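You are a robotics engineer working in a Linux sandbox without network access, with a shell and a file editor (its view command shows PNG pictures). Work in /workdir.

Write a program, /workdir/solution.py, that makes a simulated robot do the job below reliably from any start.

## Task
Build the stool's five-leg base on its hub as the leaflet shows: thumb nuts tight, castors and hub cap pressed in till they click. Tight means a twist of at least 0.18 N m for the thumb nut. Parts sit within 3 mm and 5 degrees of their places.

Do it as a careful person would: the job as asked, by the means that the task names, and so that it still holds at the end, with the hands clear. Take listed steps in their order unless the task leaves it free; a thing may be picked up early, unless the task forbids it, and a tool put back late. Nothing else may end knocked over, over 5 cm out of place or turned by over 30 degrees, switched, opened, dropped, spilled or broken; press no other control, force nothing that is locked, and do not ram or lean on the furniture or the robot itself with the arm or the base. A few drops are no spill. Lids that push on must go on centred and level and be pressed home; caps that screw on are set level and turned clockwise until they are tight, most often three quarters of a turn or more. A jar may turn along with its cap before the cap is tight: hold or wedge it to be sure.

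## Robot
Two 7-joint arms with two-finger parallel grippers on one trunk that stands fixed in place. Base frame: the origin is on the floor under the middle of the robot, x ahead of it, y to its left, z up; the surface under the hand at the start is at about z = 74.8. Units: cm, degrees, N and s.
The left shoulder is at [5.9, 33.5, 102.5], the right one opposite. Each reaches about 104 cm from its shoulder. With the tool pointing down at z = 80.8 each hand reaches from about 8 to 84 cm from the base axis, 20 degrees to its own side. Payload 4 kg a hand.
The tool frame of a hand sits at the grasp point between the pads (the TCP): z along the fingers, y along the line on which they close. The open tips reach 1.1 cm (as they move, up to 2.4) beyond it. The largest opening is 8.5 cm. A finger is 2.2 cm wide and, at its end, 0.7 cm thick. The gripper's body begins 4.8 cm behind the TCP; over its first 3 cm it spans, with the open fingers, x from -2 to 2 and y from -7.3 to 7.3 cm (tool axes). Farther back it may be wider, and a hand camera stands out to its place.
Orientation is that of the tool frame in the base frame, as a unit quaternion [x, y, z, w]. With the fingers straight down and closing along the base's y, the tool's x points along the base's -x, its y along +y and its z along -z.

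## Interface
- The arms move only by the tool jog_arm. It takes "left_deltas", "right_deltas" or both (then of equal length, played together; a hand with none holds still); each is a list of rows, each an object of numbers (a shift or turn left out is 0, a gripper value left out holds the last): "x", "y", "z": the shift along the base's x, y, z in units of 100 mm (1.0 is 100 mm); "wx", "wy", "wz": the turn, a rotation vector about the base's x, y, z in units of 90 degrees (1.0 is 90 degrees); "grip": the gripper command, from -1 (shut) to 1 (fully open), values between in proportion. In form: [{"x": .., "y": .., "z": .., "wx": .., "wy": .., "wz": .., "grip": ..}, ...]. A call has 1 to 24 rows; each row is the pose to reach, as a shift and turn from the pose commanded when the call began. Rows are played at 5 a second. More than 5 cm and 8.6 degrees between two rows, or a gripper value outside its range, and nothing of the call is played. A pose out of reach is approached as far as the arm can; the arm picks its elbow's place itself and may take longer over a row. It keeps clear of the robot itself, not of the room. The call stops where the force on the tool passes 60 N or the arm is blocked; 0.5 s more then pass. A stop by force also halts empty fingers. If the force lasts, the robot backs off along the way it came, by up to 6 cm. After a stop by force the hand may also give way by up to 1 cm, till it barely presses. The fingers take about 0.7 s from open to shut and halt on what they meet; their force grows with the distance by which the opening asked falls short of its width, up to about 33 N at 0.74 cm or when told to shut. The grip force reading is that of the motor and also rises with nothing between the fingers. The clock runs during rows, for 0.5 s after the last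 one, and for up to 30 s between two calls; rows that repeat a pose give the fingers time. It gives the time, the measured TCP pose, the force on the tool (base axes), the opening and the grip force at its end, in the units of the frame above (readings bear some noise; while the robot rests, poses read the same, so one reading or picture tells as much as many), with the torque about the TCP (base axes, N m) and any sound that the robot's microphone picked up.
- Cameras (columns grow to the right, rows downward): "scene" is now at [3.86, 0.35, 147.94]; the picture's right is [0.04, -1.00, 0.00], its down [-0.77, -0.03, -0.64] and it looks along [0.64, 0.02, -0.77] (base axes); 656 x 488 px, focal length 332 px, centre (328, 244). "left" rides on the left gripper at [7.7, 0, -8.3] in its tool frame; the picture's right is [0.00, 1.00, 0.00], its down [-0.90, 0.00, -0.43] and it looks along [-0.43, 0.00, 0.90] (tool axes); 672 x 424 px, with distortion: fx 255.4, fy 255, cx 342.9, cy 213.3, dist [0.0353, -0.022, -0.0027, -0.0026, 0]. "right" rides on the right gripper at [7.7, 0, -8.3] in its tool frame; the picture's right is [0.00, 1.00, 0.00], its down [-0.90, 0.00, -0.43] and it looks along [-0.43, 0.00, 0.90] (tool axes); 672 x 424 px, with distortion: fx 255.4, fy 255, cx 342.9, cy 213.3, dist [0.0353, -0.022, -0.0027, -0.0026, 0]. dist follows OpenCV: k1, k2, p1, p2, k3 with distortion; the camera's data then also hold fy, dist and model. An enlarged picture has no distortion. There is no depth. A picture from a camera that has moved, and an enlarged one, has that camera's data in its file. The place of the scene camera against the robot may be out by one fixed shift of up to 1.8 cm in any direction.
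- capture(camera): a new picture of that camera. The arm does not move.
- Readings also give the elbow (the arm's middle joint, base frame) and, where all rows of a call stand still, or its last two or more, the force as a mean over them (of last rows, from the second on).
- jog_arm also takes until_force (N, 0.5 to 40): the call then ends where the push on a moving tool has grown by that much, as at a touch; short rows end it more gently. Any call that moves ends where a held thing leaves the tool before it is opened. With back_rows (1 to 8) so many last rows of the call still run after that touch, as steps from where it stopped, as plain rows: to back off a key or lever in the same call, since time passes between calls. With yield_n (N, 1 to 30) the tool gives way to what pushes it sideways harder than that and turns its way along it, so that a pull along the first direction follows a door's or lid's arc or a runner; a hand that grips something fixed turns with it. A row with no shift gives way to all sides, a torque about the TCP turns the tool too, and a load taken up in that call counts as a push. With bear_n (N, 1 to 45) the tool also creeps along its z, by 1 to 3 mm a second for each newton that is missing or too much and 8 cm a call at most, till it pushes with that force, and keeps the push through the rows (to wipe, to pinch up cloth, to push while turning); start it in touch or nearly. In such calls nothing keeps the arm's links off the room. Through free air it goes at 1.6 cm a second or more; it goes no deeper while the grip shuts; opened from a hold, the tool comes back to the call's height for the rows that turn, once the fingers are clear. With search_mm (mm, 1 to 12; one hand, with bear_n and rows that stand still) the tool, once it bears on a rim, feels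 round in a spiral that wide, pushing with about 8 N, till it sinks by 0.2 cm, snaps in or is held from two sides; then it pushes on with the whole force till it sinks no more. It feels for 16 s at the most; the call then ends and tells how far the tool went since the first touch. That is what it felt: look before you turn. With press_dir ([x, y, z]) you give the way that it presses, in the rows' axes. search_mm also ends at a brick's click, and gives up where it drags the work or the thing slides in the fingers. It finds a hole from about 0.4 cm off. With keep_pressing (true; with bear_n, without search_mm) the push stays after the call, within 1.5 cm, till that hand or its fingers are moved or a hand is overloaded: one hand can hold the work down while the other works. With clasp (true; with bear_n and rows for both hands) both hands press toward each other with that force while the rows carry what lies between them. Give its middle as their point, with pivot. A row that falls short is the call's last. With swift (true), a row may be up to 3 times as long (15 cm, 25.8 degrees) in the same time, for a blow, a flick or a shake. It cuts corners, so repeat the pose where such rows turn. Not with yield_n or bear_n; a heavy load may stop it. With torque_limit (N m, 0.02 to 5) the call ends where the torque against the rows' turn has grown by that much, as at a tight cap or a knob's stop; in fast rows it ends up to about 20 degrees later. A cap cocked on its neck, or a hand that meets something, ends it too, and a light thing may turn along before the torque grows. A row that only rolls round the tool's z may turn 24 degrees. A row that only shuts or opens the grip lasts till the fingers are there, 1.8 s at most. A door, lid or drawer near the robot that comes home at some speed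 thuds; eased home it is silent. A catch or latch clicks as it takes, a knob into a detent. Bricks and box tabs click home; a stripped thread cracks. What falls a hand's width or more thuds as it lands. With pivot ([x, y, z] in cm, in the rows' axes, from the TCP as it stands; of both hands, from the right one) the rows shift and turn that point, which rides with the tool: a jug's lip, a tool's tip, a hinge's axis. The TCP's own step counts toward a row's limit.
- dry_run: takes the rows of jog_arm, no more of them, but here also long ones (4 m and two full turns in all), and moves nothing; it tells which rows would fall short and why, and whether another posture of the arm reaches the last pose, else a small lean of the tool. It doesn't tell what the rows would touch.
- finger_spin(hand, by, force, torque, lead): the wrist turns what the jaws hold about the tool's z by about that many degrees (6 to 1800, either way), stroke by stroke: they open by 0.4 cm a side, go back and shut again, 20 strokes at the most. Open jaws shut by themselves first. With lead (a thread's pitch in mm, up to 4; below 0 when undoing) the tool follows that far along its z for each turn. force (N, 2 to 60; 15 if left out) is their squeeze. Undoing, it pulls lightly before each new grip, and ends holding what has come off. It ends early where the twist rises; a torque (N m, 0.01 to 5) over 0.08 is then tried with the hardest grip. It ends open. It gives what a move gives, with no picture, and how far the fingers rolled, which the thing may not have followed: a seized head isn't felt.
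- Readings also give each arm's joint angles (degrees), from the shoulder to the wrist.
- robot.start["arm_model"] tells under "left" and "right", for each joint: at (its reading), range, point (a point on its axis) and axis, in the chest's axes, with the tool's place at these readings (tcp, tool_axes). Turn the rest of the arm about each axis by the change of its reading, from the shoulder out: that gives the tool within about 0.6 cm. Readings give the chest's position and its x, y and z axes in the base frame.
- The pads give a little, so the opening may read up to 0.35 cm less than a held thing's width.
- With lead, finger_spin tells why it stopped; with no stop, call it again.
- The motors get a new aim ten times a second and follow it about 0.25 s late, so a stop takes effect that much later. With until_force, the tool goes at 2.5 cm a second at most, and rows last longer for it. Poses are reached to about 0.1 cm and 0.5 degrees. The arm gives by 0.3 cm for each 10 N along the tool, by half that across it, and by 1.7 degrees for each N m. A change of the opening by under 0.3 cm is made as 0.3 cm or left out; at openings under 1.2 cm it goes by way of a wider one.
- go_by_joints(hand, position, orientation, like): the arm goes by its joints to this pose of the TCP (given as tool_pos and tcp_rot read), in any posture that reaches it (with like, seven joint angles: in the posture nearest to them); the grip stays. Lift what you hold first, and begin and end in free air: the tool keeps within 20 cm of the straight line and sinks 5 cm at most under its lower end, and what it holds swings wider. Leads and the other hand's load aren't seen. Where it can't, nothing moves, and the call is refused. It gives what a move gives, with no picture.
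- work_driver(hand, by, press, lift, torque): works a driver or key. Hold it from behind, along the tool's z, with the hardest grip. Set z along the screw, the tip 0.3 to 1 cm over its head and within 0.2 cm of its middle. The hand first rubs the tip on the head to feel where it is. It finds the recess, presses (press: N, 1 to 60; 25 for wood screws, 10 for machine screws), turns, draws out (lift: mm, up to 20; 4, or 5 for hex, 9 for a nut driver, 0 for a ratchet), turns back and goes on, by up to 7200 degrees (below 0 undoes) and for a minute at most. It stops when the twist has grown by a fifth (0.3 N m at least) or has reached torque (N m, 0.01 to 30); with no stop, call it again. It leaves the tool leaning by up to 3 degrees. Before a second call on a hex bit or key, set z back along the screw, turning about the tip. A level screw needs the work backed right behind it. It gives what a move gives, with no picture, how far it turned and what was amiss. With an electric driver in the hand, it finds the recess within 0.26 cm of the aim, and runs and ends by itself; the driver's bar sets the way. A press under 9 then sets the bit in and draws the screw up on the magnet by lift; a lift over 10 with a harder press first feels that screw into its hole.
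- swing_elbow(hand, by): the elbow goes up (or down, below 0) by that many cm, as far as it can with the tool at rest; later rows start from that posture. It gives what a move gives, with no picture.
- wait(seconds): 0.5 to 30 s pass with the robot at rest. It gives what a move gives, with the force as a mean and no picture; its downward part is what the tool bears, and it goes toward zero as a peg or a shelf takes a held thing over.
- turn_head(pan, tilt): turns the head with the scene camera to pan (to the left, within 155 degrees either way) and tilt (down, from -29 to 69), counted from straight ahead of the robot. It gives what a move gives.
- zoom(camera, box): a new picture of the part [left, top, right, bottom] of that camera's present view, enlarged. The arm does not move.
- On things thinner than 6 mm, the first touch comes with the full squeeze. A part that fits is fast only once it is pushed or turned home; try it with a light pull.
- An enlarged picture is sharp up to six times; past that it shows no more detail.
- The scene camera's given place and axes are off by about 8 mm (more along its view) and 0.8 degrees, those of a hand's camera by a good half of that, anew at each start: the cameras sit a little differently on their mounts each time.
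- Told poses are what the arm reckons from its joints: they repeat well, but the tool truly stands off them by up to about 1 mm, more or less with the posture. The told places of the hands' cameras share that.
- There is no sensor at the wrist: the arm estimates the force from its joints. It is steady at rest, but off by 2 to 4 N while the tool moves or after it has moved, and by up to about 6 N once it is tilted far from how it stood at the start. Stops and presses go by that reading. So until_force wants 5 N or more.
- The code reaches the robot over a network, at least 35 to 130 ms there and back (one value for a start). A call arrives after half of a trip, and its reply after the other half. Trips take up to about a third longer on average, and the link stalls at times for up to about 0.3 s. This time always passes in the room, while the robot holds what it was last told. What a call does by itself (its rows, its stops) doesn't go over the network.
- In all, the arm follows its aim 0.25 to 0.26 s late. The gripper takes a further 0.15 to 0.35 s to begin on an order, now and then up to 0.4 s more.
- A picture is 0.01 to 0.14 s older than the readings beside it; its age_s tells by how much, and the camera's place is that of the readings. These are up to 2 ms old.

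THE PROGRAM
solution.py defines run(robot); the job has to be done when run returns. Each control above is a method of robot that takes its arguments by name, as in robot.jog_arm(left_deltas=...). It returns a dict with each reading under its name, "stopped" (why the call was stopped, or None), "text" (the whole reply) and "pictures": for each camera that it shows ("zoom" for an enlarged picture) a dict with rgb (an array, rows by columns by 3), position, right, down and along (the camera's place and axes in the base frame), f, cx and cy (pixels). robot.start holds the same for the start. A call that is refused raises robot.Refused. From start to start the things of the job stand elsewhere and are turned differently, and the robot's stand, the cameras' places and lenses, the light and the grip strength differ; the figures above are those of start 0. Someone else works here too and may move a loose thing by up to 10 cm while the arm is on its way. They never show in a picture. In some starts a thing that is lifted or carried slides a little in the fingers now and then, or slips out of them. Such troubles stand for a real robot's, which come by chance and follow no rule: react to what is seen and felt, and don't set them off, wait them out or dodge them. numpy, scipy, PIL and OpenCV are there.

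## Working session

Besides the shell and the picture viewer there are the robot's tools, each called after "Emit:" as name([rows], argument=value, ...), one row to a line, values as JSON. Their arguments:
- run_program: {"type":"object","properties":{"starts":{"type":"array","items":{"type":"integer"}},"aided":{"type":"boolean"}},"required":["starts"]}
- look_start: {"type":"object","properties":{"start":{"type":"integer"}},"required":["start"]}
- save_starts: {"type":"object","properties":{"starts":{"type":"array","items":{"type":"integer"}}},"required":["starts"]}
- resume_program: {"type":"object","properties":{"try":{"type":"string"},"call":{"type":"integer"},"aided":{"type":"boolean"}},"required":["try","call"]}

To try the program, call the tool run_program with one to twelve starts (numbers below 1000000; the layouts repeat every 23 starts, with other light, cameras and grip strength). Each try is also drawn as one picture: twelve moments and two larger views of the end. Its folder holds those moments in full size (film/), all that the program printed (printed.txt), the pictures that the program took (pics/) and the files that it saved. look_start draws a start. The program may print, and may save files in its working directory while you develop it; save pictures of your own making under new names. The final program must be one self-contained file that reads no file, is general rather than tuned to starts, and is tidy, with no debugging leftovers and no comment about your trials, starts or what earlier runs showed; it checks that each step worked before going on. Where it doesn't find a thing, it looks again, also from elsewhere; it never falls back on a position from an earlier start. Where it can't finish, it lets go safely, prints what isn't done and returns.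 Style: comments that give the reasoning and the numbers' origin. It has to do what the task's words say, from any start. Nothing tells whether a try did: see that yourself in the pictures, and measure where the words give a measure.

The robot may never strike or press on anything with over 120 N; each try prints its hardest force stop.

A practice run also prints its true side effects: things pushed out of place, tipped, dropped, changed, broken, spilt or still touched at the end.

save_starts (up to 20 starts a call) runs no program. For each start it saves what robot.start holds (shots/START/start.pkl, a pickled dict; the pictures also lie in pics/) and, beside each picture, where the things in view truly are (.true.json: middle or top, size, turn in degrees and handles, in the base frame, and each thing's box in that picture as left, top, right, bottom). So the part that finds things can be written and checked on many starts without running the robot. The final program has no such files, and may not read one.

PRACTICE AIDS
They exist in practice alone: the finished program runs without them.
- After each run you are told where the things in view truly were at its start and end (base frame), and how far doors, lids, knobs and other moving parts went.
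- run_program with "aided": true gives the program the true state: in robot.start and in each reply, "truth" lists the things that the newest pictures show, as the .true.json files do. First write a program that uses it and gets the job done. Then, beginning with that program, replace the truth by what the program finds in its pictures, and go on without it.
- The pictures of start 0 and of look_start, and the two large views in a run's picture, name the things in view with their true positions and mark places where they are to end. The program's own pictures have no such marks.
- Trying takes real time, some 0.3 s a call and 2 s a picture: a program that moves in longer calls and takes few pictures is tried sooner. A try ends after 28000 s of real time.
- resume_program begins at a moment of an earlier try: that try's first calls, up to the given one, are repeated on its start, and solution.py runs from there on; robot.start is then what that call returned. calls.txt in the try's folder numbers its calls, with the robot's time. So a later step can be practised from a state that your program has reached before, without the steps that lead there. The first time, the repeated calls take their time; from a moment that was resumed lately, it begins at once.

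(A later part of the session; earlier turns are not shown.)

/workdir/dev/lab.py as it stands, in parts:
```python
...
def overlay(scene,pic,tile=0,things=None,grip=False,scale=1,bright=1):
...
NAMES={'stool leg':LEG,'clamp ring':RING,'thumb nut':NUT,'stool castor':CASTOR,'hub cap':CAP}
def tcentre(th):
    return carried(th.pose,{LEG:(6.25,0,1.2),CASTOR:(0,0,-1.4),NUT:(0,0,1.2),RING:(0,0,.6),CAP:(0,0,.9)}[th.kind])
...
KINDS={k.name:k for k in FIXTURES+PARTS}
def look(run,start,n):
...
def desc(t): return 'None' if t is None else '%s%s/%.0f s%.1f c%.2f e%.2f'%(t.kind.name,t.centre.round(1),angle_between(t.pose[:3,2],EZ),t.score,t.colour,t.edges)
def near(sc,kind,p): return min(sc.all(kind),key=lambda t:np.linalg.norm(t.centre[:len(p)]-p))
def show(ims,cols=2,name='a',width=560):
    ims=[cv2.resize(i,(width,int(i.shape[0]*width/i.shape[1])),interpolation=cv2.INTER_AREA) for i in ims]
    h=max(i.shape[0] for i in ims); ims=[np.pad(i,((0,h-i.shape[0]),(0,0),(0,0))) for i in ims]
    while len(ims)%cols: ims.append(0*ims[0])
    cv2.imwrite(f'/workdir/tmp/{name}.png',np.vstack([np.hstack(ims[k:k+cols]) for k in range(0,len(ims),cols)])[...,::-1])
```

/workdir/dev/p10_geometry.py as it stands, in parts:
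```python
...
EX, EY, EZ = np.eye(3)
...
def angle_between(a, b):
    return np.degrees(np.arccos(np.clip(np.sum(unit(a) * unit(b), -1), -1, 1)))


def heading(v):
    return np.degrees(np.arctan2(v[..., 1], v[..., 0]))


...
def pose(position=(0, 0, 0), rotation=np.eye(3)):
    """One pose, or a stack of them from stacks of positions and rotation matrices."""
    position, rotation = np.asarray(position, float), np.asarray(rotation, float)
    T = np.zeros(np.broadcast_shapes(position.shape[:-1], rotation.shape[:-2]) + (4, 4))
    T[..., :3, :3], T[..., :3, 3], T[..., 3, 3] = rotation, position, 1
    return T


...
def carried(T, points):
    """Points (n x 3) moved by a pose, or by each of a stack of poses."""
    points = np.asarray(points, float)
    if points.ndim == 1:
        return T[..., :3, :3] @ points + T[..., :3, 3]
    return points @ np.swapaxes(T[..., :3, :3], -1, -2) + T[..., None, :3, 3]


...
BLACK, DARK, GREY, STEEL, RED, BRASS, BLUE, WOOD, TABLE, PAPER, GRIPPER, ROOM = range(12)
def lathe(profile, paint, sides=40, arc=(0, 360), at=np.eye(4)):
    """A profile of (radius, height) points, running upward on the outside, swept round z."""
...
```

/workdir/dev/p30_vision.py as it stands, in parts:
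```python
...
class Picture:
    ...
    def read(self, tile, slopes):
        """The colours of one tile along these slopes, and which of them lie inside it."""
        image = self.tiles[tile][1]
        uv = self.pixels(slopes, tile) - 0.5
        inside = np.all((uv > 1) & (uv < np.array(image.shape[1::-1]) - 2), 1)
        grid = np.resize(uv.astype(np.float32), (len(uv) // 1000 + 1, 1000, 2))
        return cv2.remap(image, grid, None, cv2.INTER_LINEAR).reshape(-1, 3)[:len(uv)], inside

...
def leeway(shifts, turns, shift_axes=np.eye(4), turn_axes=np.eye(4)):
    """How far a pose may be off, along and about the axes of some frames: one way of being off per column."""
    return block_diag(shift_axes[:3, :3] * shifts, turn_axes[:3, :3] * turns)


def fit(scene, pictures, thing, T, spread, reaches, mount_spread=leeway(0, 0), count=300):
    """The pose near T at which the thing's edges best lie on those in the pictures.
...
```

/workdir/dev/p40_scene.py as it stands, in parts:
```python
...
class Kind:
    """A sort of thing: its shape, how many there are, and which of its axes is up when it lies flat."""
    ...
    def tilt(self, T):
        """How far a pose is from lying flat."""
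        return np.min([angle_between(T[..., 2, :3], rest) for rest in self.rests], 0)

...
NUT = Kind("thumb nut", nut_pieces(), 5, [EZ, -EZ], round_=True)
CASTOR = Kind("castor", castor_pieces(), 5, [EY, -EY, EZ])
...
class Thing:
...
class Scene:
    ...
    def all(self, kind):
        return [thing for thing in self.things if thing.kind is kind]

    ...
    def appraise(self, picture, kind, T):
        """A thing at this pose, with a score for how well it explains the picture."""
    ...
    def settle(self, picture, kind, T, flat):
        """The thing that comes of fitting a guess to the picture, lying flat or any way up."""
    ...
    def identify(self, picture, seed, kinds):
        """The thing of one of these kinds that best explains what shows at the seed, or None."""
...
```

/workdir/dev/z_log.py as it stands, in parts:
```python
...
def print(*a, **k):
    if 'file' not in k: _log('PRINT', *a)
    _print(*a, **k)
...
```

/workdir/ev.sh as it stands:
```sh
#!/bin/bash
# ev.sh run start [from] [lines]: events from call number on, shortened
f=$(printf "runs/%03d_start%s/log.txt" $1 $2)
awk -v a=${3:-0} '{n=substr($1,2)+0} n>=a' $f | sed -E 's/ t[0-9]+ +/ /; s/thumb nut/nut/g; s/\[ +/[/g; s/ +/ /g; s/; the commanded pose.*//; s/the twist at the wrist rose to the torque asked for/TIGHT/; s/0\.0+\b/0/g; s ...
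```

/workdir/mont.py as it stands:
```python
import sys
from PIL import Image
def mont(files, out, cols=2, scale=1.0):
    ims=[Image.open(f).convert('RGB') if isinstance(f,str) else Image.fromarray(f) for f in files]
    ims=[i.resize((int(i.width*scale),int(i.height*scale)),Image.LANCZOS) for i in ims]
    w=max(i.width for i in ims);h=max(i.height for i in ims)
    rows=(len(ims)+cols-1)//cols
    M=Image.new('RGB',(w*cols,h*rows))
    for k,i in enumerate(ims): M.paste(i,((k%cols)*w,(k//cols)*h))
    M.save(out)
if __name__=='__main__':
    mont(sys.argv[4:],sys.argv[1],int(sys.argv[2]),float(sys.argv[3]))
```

View /workdir/tmp/a.png

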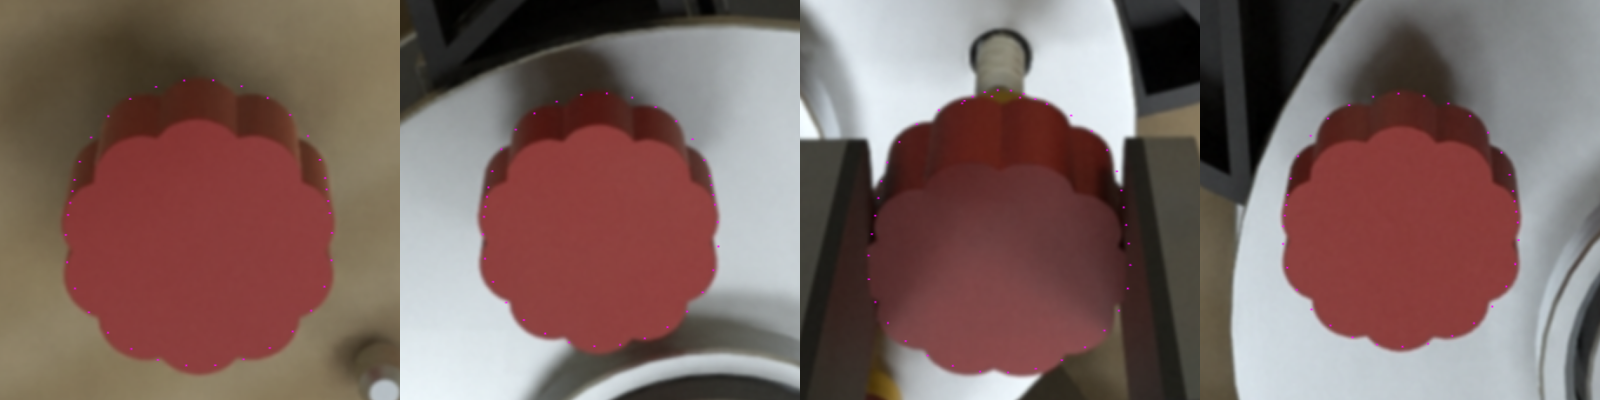

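```bash
cd /workdir; cat > tmp/a.py <<'EOF'
exec(open('/workdir/dev/lab.py').read())
import re
def nutk(R,sides=50): return Kind('thumb nut',[lathe([(0, 0), (0.68, 0), (0.68, 1.19), (R, 1.19), (R, 2.4), (0, 2.4)], [BRASS, BRASS, RED, RED, RED], sides)],5,[EZ,-EZ],True)
K={R:nutk(R) for R in (1.3,1.32,1.34)}
res=collections.defaultdict(list)
for s in (0,1,2,8,9):
    L=open(f'runs/013_start{s}/log.txt').read()
    for n,name,x,y,z in re.findall(r'#(\d+) t\d+ TRANSFER \w+ ([a-z ]+)\[ *([-\d.]+) +([-\d.]+) +([-\d.]+) *\]',L)[:45]:
        sc,pic,d=look(13,s,int(n)); kind=KINDS[name]
        if not sc.all(kind): continue
        t=near(sc,kind,np.array([x,y,z],float)); sc.things.remove(t)
        t=sc.settle(pic,kind,t.pose,kind.tilt(t.pose)<3)
        tr=[x for x in d['truth'] if NAMES.get(x['name']) is kind]
        if not tr or t.edges<.55: continue
        tr=min(tr,key=lambda x:np.linalg.norm(t.centre-x['centre']))
        for key,k in (K.items() if kind is NUT else [(name,kind)]):
            th=Thing(k,t.pose); T=fit(sc,[pic],th,t.pose,leeway(.7,(.1,.1,3) if kind.tilt(t.pose)<1 else 4),(.4,.25,.15,.1,.1)); 
            th.kind=kind; th.pose=T; e=tcentre(th)-tr['centre']-(0,0,sc.table_height-74)
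            res[key].append([*e,np.linalg.norm(th.centre-pic.eye)])
for k,v in res.items(): v=np.array(v); print(k,len(v),np.median(v,0),1.48*np.median(abs(v-np.median(v,0)),0))
EOF
python tmp/a.py; for s in 0 2; do echo == $s; n=$(grep -m1 "sits.*" <(grep -A9 "TRANSFER.*nut.*hub" runs/013_start$s/log.txt | tail -9) | cut -d' ' -f1 | tr -d '#'); ./ev.sh 13 $s $n 400 160 | grep -v -E "table|look every|spin [0-9]* None" | head -$((s==0?88:10)); done
```

```text
castor 54 [-0.01 -0.09  0.09 19.57] [0.14 0.15 0.05 0.92]
leg 31 [-0.01 -0.02  0.06 19.4 ] [0.08 0.1  0.03 1.16]
clamp ring 5 [-0.03 -0.08 -0.05 19.68] [0.01 0.05 0.02 0.59]
1.3 62 [ 0.03 -0.12  0.32 20.02] [0.06 0.12 0.07 0.55]
1.32 62 [ 0.01 -0.06  0.09 20.27] [0.07 0.08 0.07 0.58]
1.34 62 [-0.03 -0.03 -0.15 20.53] [0.06 0.08 0.06 0.58]
== 0
#484 sits True e0.80 [0.08 -0.08 0.22] 0.9 true[0.04 0.02 -0.04]/0
#484 inspect right castor[59.5 -21.8 78.8]/0 e0.68 -> leg[56. -14. 83.] c0.1 w4.4+2.0 lean 0/0
#489 TRANSFER right castor[59.4 -21.8 78.8]/0 e0.74 -> leg[56. -14. 83.] c-1.4 w4.4+2.0 lean 0/0
#496 stopped stopped in row 5 (right hand): the held thing left the tool
#496 PRINT a part slipped out of the fingers
#505 refresh 1s new castor[55. -33. 77.2]/90 e0.45; gone castor[59.4 -21.8 78.8]
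#505 inspect left castor[38.1 -20.7 78.8]/0 e0.72 -> leg[34. -7. 83.] c0.9 w4.4+2.0 lean 0/0
#511 TRANSFER left castor[38. -21. 78.8]/0 e0.82 -> leg[34. -7. 83.] c-1.4 w4.4+2.0 lean 0/0
#520 in hand [-0.07 -0.04 0.14 -0.34 0.97 0.56] goal [0.03 0.07 0.01] true[0.28 0.2 -0.08]/3
#524 stopped stopped in row 1 (left hand): it sank and bears again, or is held from two sides
#525 lower True [0.27 -0.1 0.38 1.08 -0.7 -0.23] F [0.1, 0.6, -2.5]
#533 TRANSFER left castor[34.1 -7. 81.7]/0 e0.86 -> leg[34. -7. 83.] c-1.5 w4.4+2.0 lean 0/0
#543 in hand [-0.01 0.01 0.09 0.03 1.91 -0.09] goal [0.01 0.08 0.01] true[0.18 0.09 -0.11]/0
#547 stopped stopped in row 1 (left hand): it sank and bears again, or is held from two sides
#548 lower True [0.04 0.05 0.17 -0.58 -0.86 0.66] F [-1.3, -0.9, -0.9]
#549 heard snap
#554 sits True e0.86 [0.01 -0.06 0.09] 1.4 true[0.18 0.08 -0.09]/0
#554 inspect left castor[66.4 21.4 76.2]/90 e0.67 -> kit[43. -19. 80.] c3.8 w4.8+2.0 lean 45/45
#559 TRANSFER left castor[66.5 21.4 76.2]/90 e0.81 -> kit[43. -19. 80.] c2.3 w4.8+2.0 lean 45/45
#569 in hand [-0.08 0 -0.04 -0.08 -0.03 -0.3 ] goal [-0.05 0.01 -0.01] true[0.24 -0.07 -0.09]/0
#572 lower True [-0.03 -0.03 -0.07 0.06 0.13 0.25] F [-1.2, -0.9, 2.1]
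#576 inspect left castor[42.7 -18.7 78.8]/0 e0.79 -> leg[34. 16. 83.] c0.4 w4.4+2.0 lean 0/0
#582 TRANSFER left castor[43. -18.6 78.6]/12 e0.77 -> leg[56. 23. 83.] c-1.0 w4.4+2.0 lean 12/0
#591 in hand [-0.16 0.05 -0.08 0.3 0.59 0.36] goal [0.01 -0.03 0.01] true[0 -0.05 -0.07]/9
#594 lower True [-0.05 0.03 -0.3 -0.1 -0.16 -0.45] F [-0.1, -0.9, -1.0]
#602 refresh 1s gone castor[56. 23. 81.5]
#610 refresh 1s new castor[59.7 39.4 75.5]/48 e0.42
#610 inspect left castor[59.7 39.4 75.5]/48 e0.42 -> leg[56. 23. 83.] c2.7 w4.4+2.0 lean 33/15
#615 TRANSFER left castor[59.7 39.3 75.5]/47 e0.78 -> leg[56. 23. 83.] c0.4 w4.4+2.0 lean 32/15
#623 stopped stopped in row 10 (left hand): the held thing left the tool
#623 PRINT a part slipped out of the fingers
#632 refresh 0s new castor[60.1 35.7 75.5]/47 e0.38; gone castor[59.7 39.3 75.5]
#632 inspect left castor[60.1 35.7 75.5]/47 e0.38 -> leg[70 4. 83.] c3.1 w4.4+2.0 lean 17/30
#637 TRANSFER left castor[60.1 35.7 75.5]/49 e0.77 -> leg[70 4. 83.] c0.9 w4.4+2.0 lean 19/30
#646 in hand [0 0.05 -0.01 0.08 0.92 0.45] goal [-0.06 -0.05 0.01] true[-0.06 0.12 -0.07]/1
#649 lower True [0.02 0.03 0.12 0.48 0.25 -0.12] F [-1.7, -0.2, -0.5]
#650 heard snap
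#655 sits True e0.89 [0.01 0.03 0.06] 0.8 true[0 0.17 -0.09]/0
#655 inspect left castor[62.6 -10.1 76.2]/90 e0.73 -> free[69. 20 76.] c7.8 w4.3+2.0 lean 15/15
#661 TRANSFER left castor[62.5 -10.1 76.2]/90 e0.85 -> free[69. 20 76.] c6.3 w4.3+2.0 lean 15/15
#670 in hand [-0.18 -0.24 0.14 -4.68 -0.39 -2.47] goal [0 0 0.] true[0.26 0.17 -0.03]/90
#673 lower True [-0.05 0.05 -0.09 0.4 0.17 0.05] F [-3.4, -1.3, 3.1]
#677 inspect left castor[68.9 18.9 76.2]/90 e0.79 -> kit[43. -19. 80.] c3.7 w4.8+2.0 lean 45/45
#682 TRANSFER left castor[69. 18.8 76.2]/90 e0.82 -> kit[43. -19. 80.] c2.2 w4.8+2.0 lean 45/45
#692 in hand [-0.06 -0.01 -0.11 -0.19 -0.09 -0.22] goal [-0.08 -0.02 -0.02] true[0.17 -0.01 -0.05]/0
#695 lower True [0.03 -0.06 -0.05 -0.43 0.34 0.21] F [0.8, -1.5, 1.1]
#699 inspect left castor[42.7 -18.8 78.8]/0 e0.77 -> leg[34. 16. 83.] c0.4 w4.4+2.0 lean 0/0
#705 TRANSFER left castor[42.8 -18.3 78.7]/0 e0.64 -> leg[56. 23. 83.] c-1.1 w4.4+2.0 lean 0/0
#714 in hand [-0.14 0.09 -0.01 0.94 8.2 -0.01] goal [-0.01 -0.09 0.01] true[0 0.04 -0.17]/3
#717 lower True [0.03 -0.02 -0.29 0.29 0.07 0.11] F [-0.8, -1.5, 0.1]
#725 refresh 2s gone castor[56. 22.9 81.5]
#733 refresh 1s new castor[65.1 37.9 77.1]/70 e0.35
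#733 inspect left castor[65.1 37.9 77.1]/70 e0.35 -> leg[56. 23. 83.] c4.4 w4.4+2.0 lean 40/30
#739 refresh 0s new castor[66.2 38.7 75.8]/63 e0.62; gone castor[65.1 37.9 77.1]
#739 TRANSFER left castor[66.2 38.7 75.8]/63 e0.62 -> leg[56. -14. 83.] c1.8 w4.4+2.0 lean 33/30
#749 in hand [-0.01 -0.01 0.15 -0.15 5.7 0.41] goal [-0.04 0.03 0.01] true[0.11 -0.13 -0.07]/16
#754 lower False [0.09 0.01 2.26 -0.14 0.1 -0.01] F [-1.7, 2.6, 2.9]
#757 in hand [0.02 0.02 -0.01 0.08 -0.01 -0.17] goal [-0.05 -0.02 0 ] true[0.09 -0.04 -0.07]/10
#762 lower False [0.03 -0.33 2.27 0.3 -0.36 -0.23] F [-0.4, 0.4, 2.2]
#765 in hand [0 0.02 -0.01 0.17 0.09 0.07] goal [-0.04 0.01 0 ] true[0.14 -0.01 -0.12]/9
#769 stopped stopped in row 1 (left hand): it sank and bears again, or is held from two sides
#770 lower False [-0.58 0 1.28 0.5 0.63 0.08] F [0.5, 0.5, -0.4]
#771 PRINT the castor doesn't go in; it goes back to be taken anew
#775 in hand [-0.06 0.01 0.06 0.63 5.19 -0.07] goal [0 0 0.] true[0.09 0.09 -0.2 ]/49
#778 lower True [0.02 0.1 0.01 0.32 0.4 -0.01] F [-0.7, -1.7, 2.8]
#782 TRANSFER left castor[66.2 38.5 75.6]/45 e0.71 -> leg[56. 23. 83.] c0.3 w4.4+2.0 lean 30/15
#783 short row 11 (row 11: joint 7 at its end (1 is at the shoulder); short by 0.3 cm and 37.0 degrees; another posture of the arm reaches the last pose)
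#784 inspect left castor[66.2 38.5 75.6]/45 e0.71 -> leg[56. 23. 83.] c1.4 w4.4+2.0 lean 30/15
#785 short row 6, 7 (row 6: joint 7 at its end (1 is at the shoulder); short by 1.1 cm and 60 degrees; another posture of the arm reaches the last pose)
#786 short row 6 (row 6: joint 7 at its end (1 is at the shoulder); short by 1.1 cm and 60 degrees; another posture of the arm reaches the last pose)
#786 TRANSFER left castor[66.2 38.5 75.6]/45 e0.71 -> leg[56. -14. 83.] c2.1 w4.4+2.0 lean 45/0
#797 in hand [-0.03 0.02 0.37 0.05 5.16 0.25] goal [-0.02 -0.02 -0.01] true[-0.07 0.38 -0.06]/3
#802 lower False [0.12 -0.16 1.72 0.59 -0.23 0.09] F [2.8, -0.4, 3.5]
#805 in hand [-0.01 0.02 -0.06 0.08 -0.29 -0.14] goal [-0.03 0.01 0 ] true[0 0.35 -0.02]/8
#809 stopped stopped in row 1 (left hand): it sank and bears again, or is held from two sides
#810 lower False [0.52 0.13 0.78 -1.31 -1.11 0.33] F [-2.1, 0.7, -0.5]
#813 in hand [0 0 0.04 -0.09 -0.12 -0.09] goal [-0.02 0.01 0 ] true[-0.02 0.41 -0.04]/8
#817 stopped stopped in row 1 (left hand): it sank and bears again, or is held from two sides
#818 lower False [0.58 0.06 0.78 -0.78 -0.11 -0.02] F [-2.9, -0.1, -0.6]
#819 PRINT the castor doesn't go in; it goes back to be taken anew
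#823 in hand [0.03 0 0.26 -0.09 -1.29 0.02] goal [0 0 0.] true[0.21 0.25 0.11]/48
#826 lower True [0.03 0.05 -0.09 -0.3 -0.19 0.14] F [-1.4, -3.8, -1.1]
#830 inspect right castor[66.4 38.5 75.5]/49 e0.62 -> leg[34. 16. 83.] c3.6 w4.4+2.0 lean 49/0
#838 TRANSFER right castor[66.4 38.6 75.5]/47 e0.84 -> leg[34. 16. 83.] c1.1 w4.4+2.0 lean 47/0
#848 in hand [0.05 -0.01 -0.07 -0.03 0.96 0.22] goal [0.02 -0.07 0 ] true[0.18 0.04 -0.05]/1
#851 lower True [0.03 -0.02 0.17 0.24 0.31 -0.17] F [0.7, -0.7, -0.8]
#852 heard snap
#857 sits True e0.55 [0 -0.01 0.05] 0.6 true[0.14 0.07 -0.08]/0
== 2
#572 sits True e0.76 [0 -0.08 0.1 ] 0.4 true[0.05 -0.06 -0.05]/0
#572 inspect right castor[59.8 -25. 78.8]/0 e0.77 -> leg[51. -19. 83.] c0.1 w4.4+2.0 lean 0/0
#573 short row 11, 12 (row 11: joint 6, 7 at its end (1 is at the shoulder); short by 0.4 cm and 52.0 degrees; another posture of the arm reaches the last pose)
#574 inspect right castor[59.8 -25. 78.8]/0 e0.77 -> leg[29. -12. 83.] c0.3 w4.4+2.0 lean 0/0
#579 TRANSFER right castor[59.8 -25. 78.8]/0 e0.71 -> leg[29. -12. 83.] c-1.2 w4.4+2.0 lean 0/0
#588 in hand [-0.02 -0.04 0 0.12 3.68 -1.45] goal [-0.01 -0.09 0 ] true[0.07 0.08 -0.08]/2
#591 lower True [-0.03 0 0.2 -0.01 0.64 -0.24] F [0.2, 0.2, 1.9]
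#592 heard snap
#597 sits True e0.57 [-0.03 0.01 0.03] 2.0 true[0.12 0.06 -0.12]/0
#597 inspect right castor[71.5 -46.5 76.2]/90 e0.63 -> kit[56. -25. 80.] c3.1 w4.8+2.0 lean 45/45
```

```bash
cd /workdir; sed -n '591,600p' runs/013_start0/calls.log | cut -c1-200; cat > tmp/a.py <<'EOF'
exec(open('/workdir/dev/lab.py').read())
ims=[]
for s,n in ((0,591),(0,714),(0,749),(0,797),(0,646),(0,520),(0,582),(0,705),(2,588)):
    sc,pic,d=look(13,s,n)
    t=min(sc.all(CASTOR),key=lambda t:np.linalg.norm(t.centre-carried(d['tool'],(0,0,8 if n in(582,705) else 0))))
    if n in (582,705): t.pose=sc.settle(pic,CASTOR,t.pose,False).pose
    tr=min([x for x in d['truth'] if 'castor' in x['name']],key=lambda x:np.linalg.norm(t.centre-x['centre']))
    print(n,'cam side',d['tool'][:3,0]@t.pose[:3,0],'tilt',angle_between(t.pose[:3,2],EZ).round(),tr['tilt'])
    ims.append(overlay(sc,pic,1,[t],bright=1.3))
show(ims,3,width=520)
EOF
python tmp/a.py
```

```text
591 t1868 zoom   {'camera': 'left'}  {'1.66 times; it has an f, cx and cy of its own': ''}
592 t1869 jog_arm left 1  p[56.02, 22.98, 86.28] F[-1.4, 0.4, -1.4] T[0.24, -0.15, -0.15] w4.4 q[26, 39, 25, 90, -20, 55, -67]  
593 t1870 jog_arm left 1  p[56.02, 22.98, 86.17] F[-1.3, 0.8, -1.6] T[0.21, -0.28, -0.16] w4.4 q[26, 39, 25, 89, -20, 56, -67]  
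594 t1873 jog_arm left 16 {'until_force': 6} p[55.94, 22.95, 83.51] F[-0.1, -0.9, -1.0] T[0.22, -0.22, -0.06] w4.4 q[26, 41, 24, 92, -21, 52, -66]  
595 t1875 jog_arm left 7 {'bear_n': 24, 'press_dir': [0, 0, -1]} p[55.96, 22.93, 83.28] F[-8.9, 2.6, 22.6] T[0.09, -0.16, -0.21] w4.4 q[26, 41, 24, 92, -21, 51, -66]  
596 t1876 jog_arm left 1  p[55.96, 22.94, 83.28] F[-4.7, 0.7, 9.6] T[0.0, -0.25, -0.19] w4.4 q[26, 41, 24, 92, -21, 51, -65]  
597 t1878 jog_arm left 7 {'bear_n': 30, 'press_dir': [0, 0, -1]} p[55.96, 22.93, 83.27] F[-11.1, 3.0, 29.3] T[0.03, -0.04, -0.2] w4.4 q[25, 41, 24, 92, -21, 51, -65]  
598 t1879 jog_arm left 1  p[55.97, 22.94, 83.27] F[-7.5, 1.0, 18.2] T[0.01, -0.14, -0.17] w4.4 q[25, 41, 24, 92, -21, 51, -65]  
599 t1881 jog_arm left 1  grip 5.3 p[55.97, 22.93, 83.27] F[-0.7, 1.2, -1.6] T[-0.09, -0.23, -0.08] w5.32 q[25, 41, 24, 92, -21, 51, -65]  
600 t1884 jog_arm left 11  p[55.92, 23.1, 90.09] F[-0.6, 0.5, -2.5] T[0.15, -0.08, -0.1] w5.32 q[26, 36, 26, 88, -18, 60, -68]  
591 cam side 1.0000000000000002 tilt 0.0 9
714 cam side 0.9999999999999999 tilt 0.0 3
749 cam side 0.8660254037844385 tilt 0.0 16
797 cam side 0.9999999999999994 tilt 0.0 3
646 cam side 0.8660254037844383 tilt 0.0 1
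520 cam side 1.0000000000000002 tilt 0.0 3
582 cam side -0.9962811643149827 tilt 5.0 3
705 cam side -0.9980696966384491 tilt 3.0 3
588 cam side -0.9999999999999999 tilt 0.0 2
```

View /workdir/tmp/a.png

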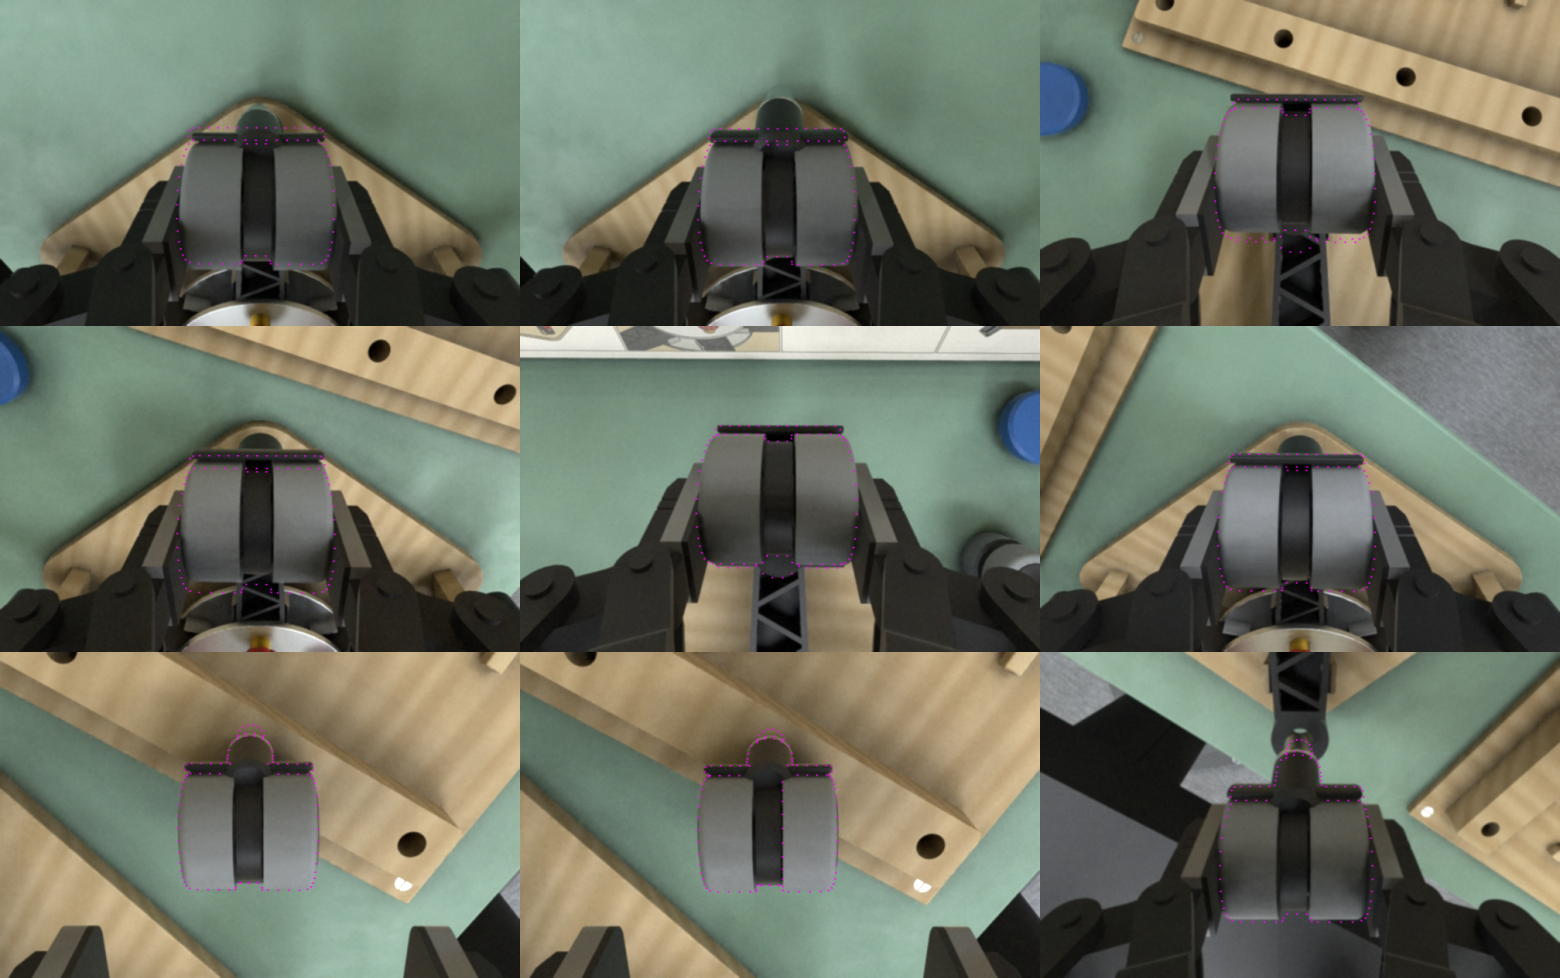

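```bash
cd /workdir; cat > tmp/a.py <<'EOF'
exec(open('/workdir/dev/lab.py').read())
for s,n in ((0,582),(0,705),(0,739)):
    sc,pic,d=look(13,s,n)
    t=min(sc.all(CASTOR),key=lambda t:np.linalg.norm(t.centre-carried(d['tool'],(0,0,8)))); sc.things.remove(t)
    print(desc(t),heading(t.pose[:3,0]),[(x['centre'],x['yaw'],x['tilt']) for x in d['truth'] if 'castor' in x['name'] and np.linalg.norm(t.centre-x['centre'])<5])
    for a in (sc.appraise(pic,CASTOR,t.pose),sc.settle(pic,CASTOR,t.pose,True),sc.settle(pic,CASTOR,t.pose,False),sc.identify(pic,t.centre,[CASTOR])): print('  ',desc(a),heading(a.pose[:3,0]).round())
from scipy.spatial import ConvexHull
P=CASTOR.shape.corners; H=ConvexHull(P[:,[0,2]])
for sx,e in zip(H.simplices,H.equations):
    L=np.linalg.norm(P[sx[0],[0,2]]-P[sx[1],[0,2]])
    if L>1: print(L.round(2),-e[:2],P[sx][:,[0,2]].ravel())
EOF
python tmp/a.py; cat runs/013_start*/log.txt | grep heard | cut -d' ' -f3- | sort | uniq -c; for s in 0 1 2 3 5 6 8 9; do awk '/spin/{t+=$4} /TIGHT|torque asked/{printf "%d ",t; t=0} /TRANSFER/{t=0}' runs/013_start$s/log.txt; done; echo; n=$(grep -m1 "fell short" runs/013_start9/log.txt | cut -d' ' -f1 | tr -d '#'); ./ev.sh 13 9 $((n-12)) 12;  sed -n "$((n-2)),$((n+1))p" runs/013_start9/calls.log | cut -c1-330
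```

```text
castor[ 42.7 -18.7  78.8]/0 s0.0 c0.00 e0.79 120.31956689945291 [([43.1, -18.5, 78.6], 121.0, 3)]
   castor[ 42.7 -18.7  78.8]/0 s59.1 c1.59 e0.23 120.0
   castor[ 43.  -18.6  78.8]/0 s101.2 c2.08 e0.65 120.0
   castor[ 43.  -18.6  78.7]/4 s117.9 c2.15 e0.79 121.0
   castor[ 43.  -18.6  78.6]/12 s110.4 c2.47 e0.77 -59.0
castor[ 42.7 -18.8  78.8]/0 s0.0 c0.00 e0.77 120.20203323805369 [([43.1, -18.6, 78.6], 120.0, 3)]
   castor[ 42.7 -18.8  78.8]/0 s58.0 c1.59 e0.21 120.0
   castor[ 43.  -18.6  78.8]/0 s105.9 c2.12 e0.64 120.0
   castor[ 43.  -18.6  78.7]/4 s116.6 c2.16 e0.76 120.0
   castor[ 42.8 -18.3  78.7]/0 s109.6 c2.35 e0.64 -60.0
castor[65.1 37.9 77.1]/70 s0.0 c0.00 e0.35 52.94595967817341 [([66.0, 38.7, 75.4], -132.0, 48)]
   castor[65.1 37.9 77.1]/70 s36.0 c0.93 e0.16 53.0
   castor[65.4 37.8 76.9]/0 s-10.6 c-0.15 e0.20 45.0
   castor[66.  38.7 76.2]/64 s77.4 c1.81 e0.41 51.0
   castor[66.2 38.7 75.8]/63 s92.4 c2.25 e0.62 -132.0
2.89 [ 1. -0.] [-2.53  0.04 -2.53 -2.85]
1.82 [0.99 0.16] [-2.25 -4.65 -2.53 -2.85]
4.39 [-0.74  0.68] [ 1.71 -1.53 -1.25 -4.77]
1.2 [-0.91 -0.41] [ 1.8   0.87  2.29 -0.23]
1.55 [ 0.78 -0.62] [-1.56  1.25 -2.53  0.04]
     12    heard snap
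2180 2195 2163 2170 2170 2159 2162 2173 2170 2175 2174 2281 2152 2170 2170 2164 2180 2160 2173 2176 2161 2163 2152 2186 2191 2160 2180 
#198 sits True e0.83 [0.05 -0.03 0.05] 0.4 true[0.1 -0.03 -0.04]/0
#198 inspect left leg[45.1 28.8 75.3]/0 e0.67 -> hub[51. 3. 78.] c0.3 w3.0+2.0 lean 0/0
#204 TRANSFER left leg[45.2 28.9 75.3]/0 e0.92 -> hub[51. 3. 78.] c-1.2 w3.0+2.0 lean 0/0
#209 take True 2.59
#210 stopped stopped in row 14 (left hand): the arm was blocked
#210 PRINT the left arm fell short of a pose; it goes back to be taken anew
#213 PRINT the leg doesn't sit in the fingers as it should
#216 look everywhere; missing []
#224 refresh 1s new leg[45.2 22.8 75.3]/0 e0.47; gone leg[45.3 28.9 76.4]
#224 table 20 ['hub[56.5 -0.4 77.8]/0 e0.15', 'kit[56.7 -33.3 75.7]/0 e0.43', 'leaflet[89.8 -0.3 87.3]/0 e0.45']
#224 inspect left leg[45.2 22.8 75.3]/0 e0.47 -> hub[51. -3. 78.] c1.1 w3.0+2.0 lean 0/0
#229 TRANSFER left leg[45.3 22.8 75.3]/0 e0.92 -> hub[51. -3. 78.] c-1.2 w3.0+2.0 lean 0/0
208 t371 jog_arm left 1  grip 0.0 p[45.23, 27.1, 76.97] F[1.6, -1.0, 1.0] T[0.2, 0.32, 0.04] w2.64 q[-9, 41, -25, 115, 33, 32, 51]  
209 t372 jog_arm left 4  p[45.24, 27.1, 78.48] F[2.6, -1.7, 0.4] T[0.29, 0.45, -0.15] w2.59 q[-10, 39, -27, 115, 32, 34, 52]  
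210 t376 jog_arm left 14  p[42.86, 11.14, 86.6] F[2.4, -2.0, -1.3] T[0.28, 0.49, 0.21] w2.52 q[23, 36, -15, 94, 13, 62, -6] stopped in row 14 (left hand): the arm was blocked; the commanded pose is now the measured one {'stops so far': 1}
211 t380 jog_arm left 18  p[45.27, 27.17, 78.06] F[2.0, -0.1, 0.6] T[-0.18, 0.26, 0.28] w2.48 q[-10, 39, -25, 115, 30, 32, 54]  {'stops so far': 1}
```

```bash
cd /workdir; for s in 1 3 5 6 8 9; do echo "== $s"; n=$(grep -m1 "TRANSFER.* leg.*hub" runs/013_start$s/log.txt | cut -d' ' -f1 | tr -d '#'); ./ev.sh 13 $s 0 400 150 | awk -v n=$n '{k=substr($1,2)+0} k<n' | grep -E "TRANSFER|study|PRINT|lower False|take" | sed 's/TRANSFER //; s/ w[0-9].*lean//' | head -12; done; echo; cat runs/013_start*/log.txt | grep -A4 "TRANSFER.*ring" | grep -E "in hand|lower|sits|stopped" | cut -c1-130 | sed -E 's/ +/ /g' | head -30
```

```text
== 1
#69 right hub cap[60 -23.7 75. ]/0 e0.83 -> free[66. -21. 74.] c-1.2 0/0
#90 right nut[38.7 -26.8 76.6]/0 e0.77 -> free[56. -39. 75.] c-0.3 0/0
#112 right castor[59.6 -8.9 77.7]/90 e0.69 -> free[73. -38. 76.] c6.3 0/0
#133 right castor[46.3 -14.9 77.5]/90 e0.80 -> free[64. -55. 76.] c7.0 0/0
#156 left castor[56.2 2.4 77.5]/90 e0.68 -> free[71. 20 76.] c6.5 0/0
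#177 left castor[41.1 -3.3 77.5]/90 e0.83 -> free[56. 30 76.] c7.2 0/0
#198 left castor[69.8 -7.7 76.8]/98 e0.80 -> free[78. 30 76.] c8.1 15/30
== 3
#69 right nut[72.3 3.5 75.2]/0 e0.70 -> free[56. -29. 75.] c-0.4 15/15
#91 right castor[34.8 -15.6 76.7]/98 e0.58 -> free[48. -48. 76.] c5.9 14/0
#126 left castor[38.8 2.5 77.4]/90 e0.72 -> kit[38. -21. 80.] c4.1 45/45
#150 left castor[43.6 10.7 77.4]/90 e0.67 -> free[69. 20 76.] c6.6 0/0
== 5
#70 right nut[66.3 -30.1 76.1]/0 e0.75 -> free[66. -41. 75.] c-1.0 0/0
#95 right nut[48.8 -21.9 76.5]/0 e0.75 -> free[59. -49. 74.] c1.0 0/0
#116 right castor[44.9 -15.4 76.5]/80 e0.74 -> kit[67. -25. 80.] c1.7 37/45
#149 left castor[46.5 -3.5 77.4]/90 e0.78 -> free[75. 17. 76.] c6.4 30/30
#170 left castor[58.9 -20.1 76.2]/90 e0.78 -> free[75. 35. 76.] c7.1 15/15
#194 right castor[62.2 -8.9 77.4]/90 e0.71 -> free[46. -53. 76.] c7.3 0/0
== 6
#70 right castor[54.4 -11.6 77.4]/90 e0.81 -> free[69. -33. 76.] c5.4 0/0
#92 right castor[28.8 -16.5 76.2]/90 e0.61 -> free[61. -53. 76.] c6.0 15/15
#114 right castor[43.2 -12.3 77.4]/90 e0.86 -> free[76. -40 76.] c6.3 15/15
#136 right castor[42.1 -20.2 76.2]/90 e0.74 -> free[68. -48. 76.] c6.9 0/0
== 8
#69 right nut[37.6 -16.8 75.2]/0 e0.76 -> free[54. -39. 75.] c-0.9 0/0
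#90 right nut[73. -0.8 75.2]/0 e0.73 -> free[44. 19. 74.] c-0.7 15/15
#114 left castor[49.2 -14.1 77.4]/90 e0.88 -> kit[38. -26. 80.] c2.0 45/45
#139 left castor[61.5 0.2 77.4]/90 e0.61 -> free[69. 15. 76.] c5.1 0/0
#160 left castor[41.2 -4.3 77.4]/90 e0.83 -> free[70 40 76.] c7.1 0/0
#162 left castor[41.2 -4.3 77.4]/90 e0.83 -> free[51. 22. 76.] c7.4 0/0
== 9
#67 right nut[60.5 -28.2 76.1]/0 e0.73 -> free[61. -34. 75.] c-0.5 0/0
#88 right castor[44.5 -23.8 78.2]/0 e0.83 -> kit[48. -24. 80.] c-2.0 0/0
#112 right castor[64.7 -10.5 77.4]/90 e0.82 -> free[54. -50 76.] c5.8 0/0
#136 left castor[66.2 -1.1 77.4]/90 e0.89 -> free[73. 12. 76.] c6.8 15/15
#158 left castor[54.6 -9. 77.5]/90 e0.82 -> free[64. 25. 76.] c7.0 0/0

#300 t500 in hand [ 0.01 -0.01 0.02 -0.21 0.18 -0.05] goal [ 0.03 -0.02 -0.01] true[ 0.07 0.14 -0.04]/1
#302 t504 lower True [-0.01 -0.01 0. 0.12 0.13 -0.06] F [0.1, 0.6, -2.9]
#306 t508 sits True e0.69 [ 0.03 0.03 -0.03] 0.4 true[ 0.11 0.11 -0.02]/0
#351 t605 in hand [-0.05 0.02 -0.01 -0.56 -0.12 0.14] goal [-0.01 0.01 -0.01] true[ 0.07 0.09 -0.06]/1
#354 t611 lower True [-0.03 -0.03 0. 0.04 -0.08 0.35] F [-0.2, 2.3, -2.8]
#358 t615 sits True e0.70 [ 0.03 -0.05 -0.01] 0.2 true[ 0.03 0.08 -0.08]/0
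#421 t692 in hand [-0.02 -0.03 0.03 0.29 -0.24 0.12] goal [-0.02 -0.02 -0.02] true[ 0.1 -0.09 -0.07]/1
#424 t698 lower True [-0.01 0.02 0. -0.14 0.01 -0.06] F [-0.8, -2.0, -2.3]
#428 t701 sits True e0.68 [ 0.05 0.03 -0.03] 0.4 true[ 0.07 0.03 -0.05]/0
#300 t521 in hand [-0.05 0.03 0.04 -0.25 0.19 0.15] goal [ 0.01 0.01 -0.01] true[-0.06 -0.02 -0.03]/1
#303 t526 lower True [ 0.07 -0.01 0.01 -0.06 -0.33 0.03] F [-0.4, 0.5, -2.3]
#307 t531 sits True e0.69 [ 0.1 0.01 -0. ] 0.2 true[-0. 0.03 -0. ]/0
#337 t583 in hand [-0.1 -0.02 -0.01 0.13 0.08 0.05] goal [ 0.03 -0.06 -0.01] true[ 0.02 0.06 -0.11]/1
#340 t589 lower True [ 0.04 -0.02 0.05 -0.05 -0.14 0.08] F [0.4, 0.4, -4.0]
#344 t593 sits True e0.71 [ 0.03 0.06 -0.03] 0.5 true[-0.04 0.05 -0.06]/0
#285 t510 in hand [-0.05 -0. 0.05 0.1 -0.09 0.46] goal [-0.04 0.04 -0.01] true[ 0.14 0.02 -0.07]/0
#288 t515 lower True [-0. 0.01 0.02 0.21 0.12 0.06] F [-0.7, -0.3, -0.9]
#292 t520 sits True e0.71 [-0.03 0.02 0.01] 0.4 true[ 0.08 0.06 -0.06]/0
#311 t546 in hand [-0.04 -0. 0.03 0.24 -0.13 -0.03] goal [-0.04 0.03 -0.01] true[-0.02 0.05 -0.09]/0
#314 t552 lower True [ 0.02 -0.03 0.03 -0.15 0.07 0.18] F [0.9, -2.0, -2.3]
#318 t556 sits True e0.69 [0.02 0.04 0. ] 0.1 true[-0.07 0.13 -0.02]/0
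#353 t602 in hand [-0.02 -0. 0.06 -0.05 -0.27 -0.02] goal [ 0.03 -0.04 0.01] true[-0.01 -0.03 -0.07]/0
#356 t607 lower True [-0.01 0.04 -0.01 0.27 -0.32 0.15] F [-0.3, -1.0, -0.4]
#360 t611 sits True e0.69 [-0.02 0.01 -0.02] 0.4 true[ 0.02 -0.03 -0.06]/0
```

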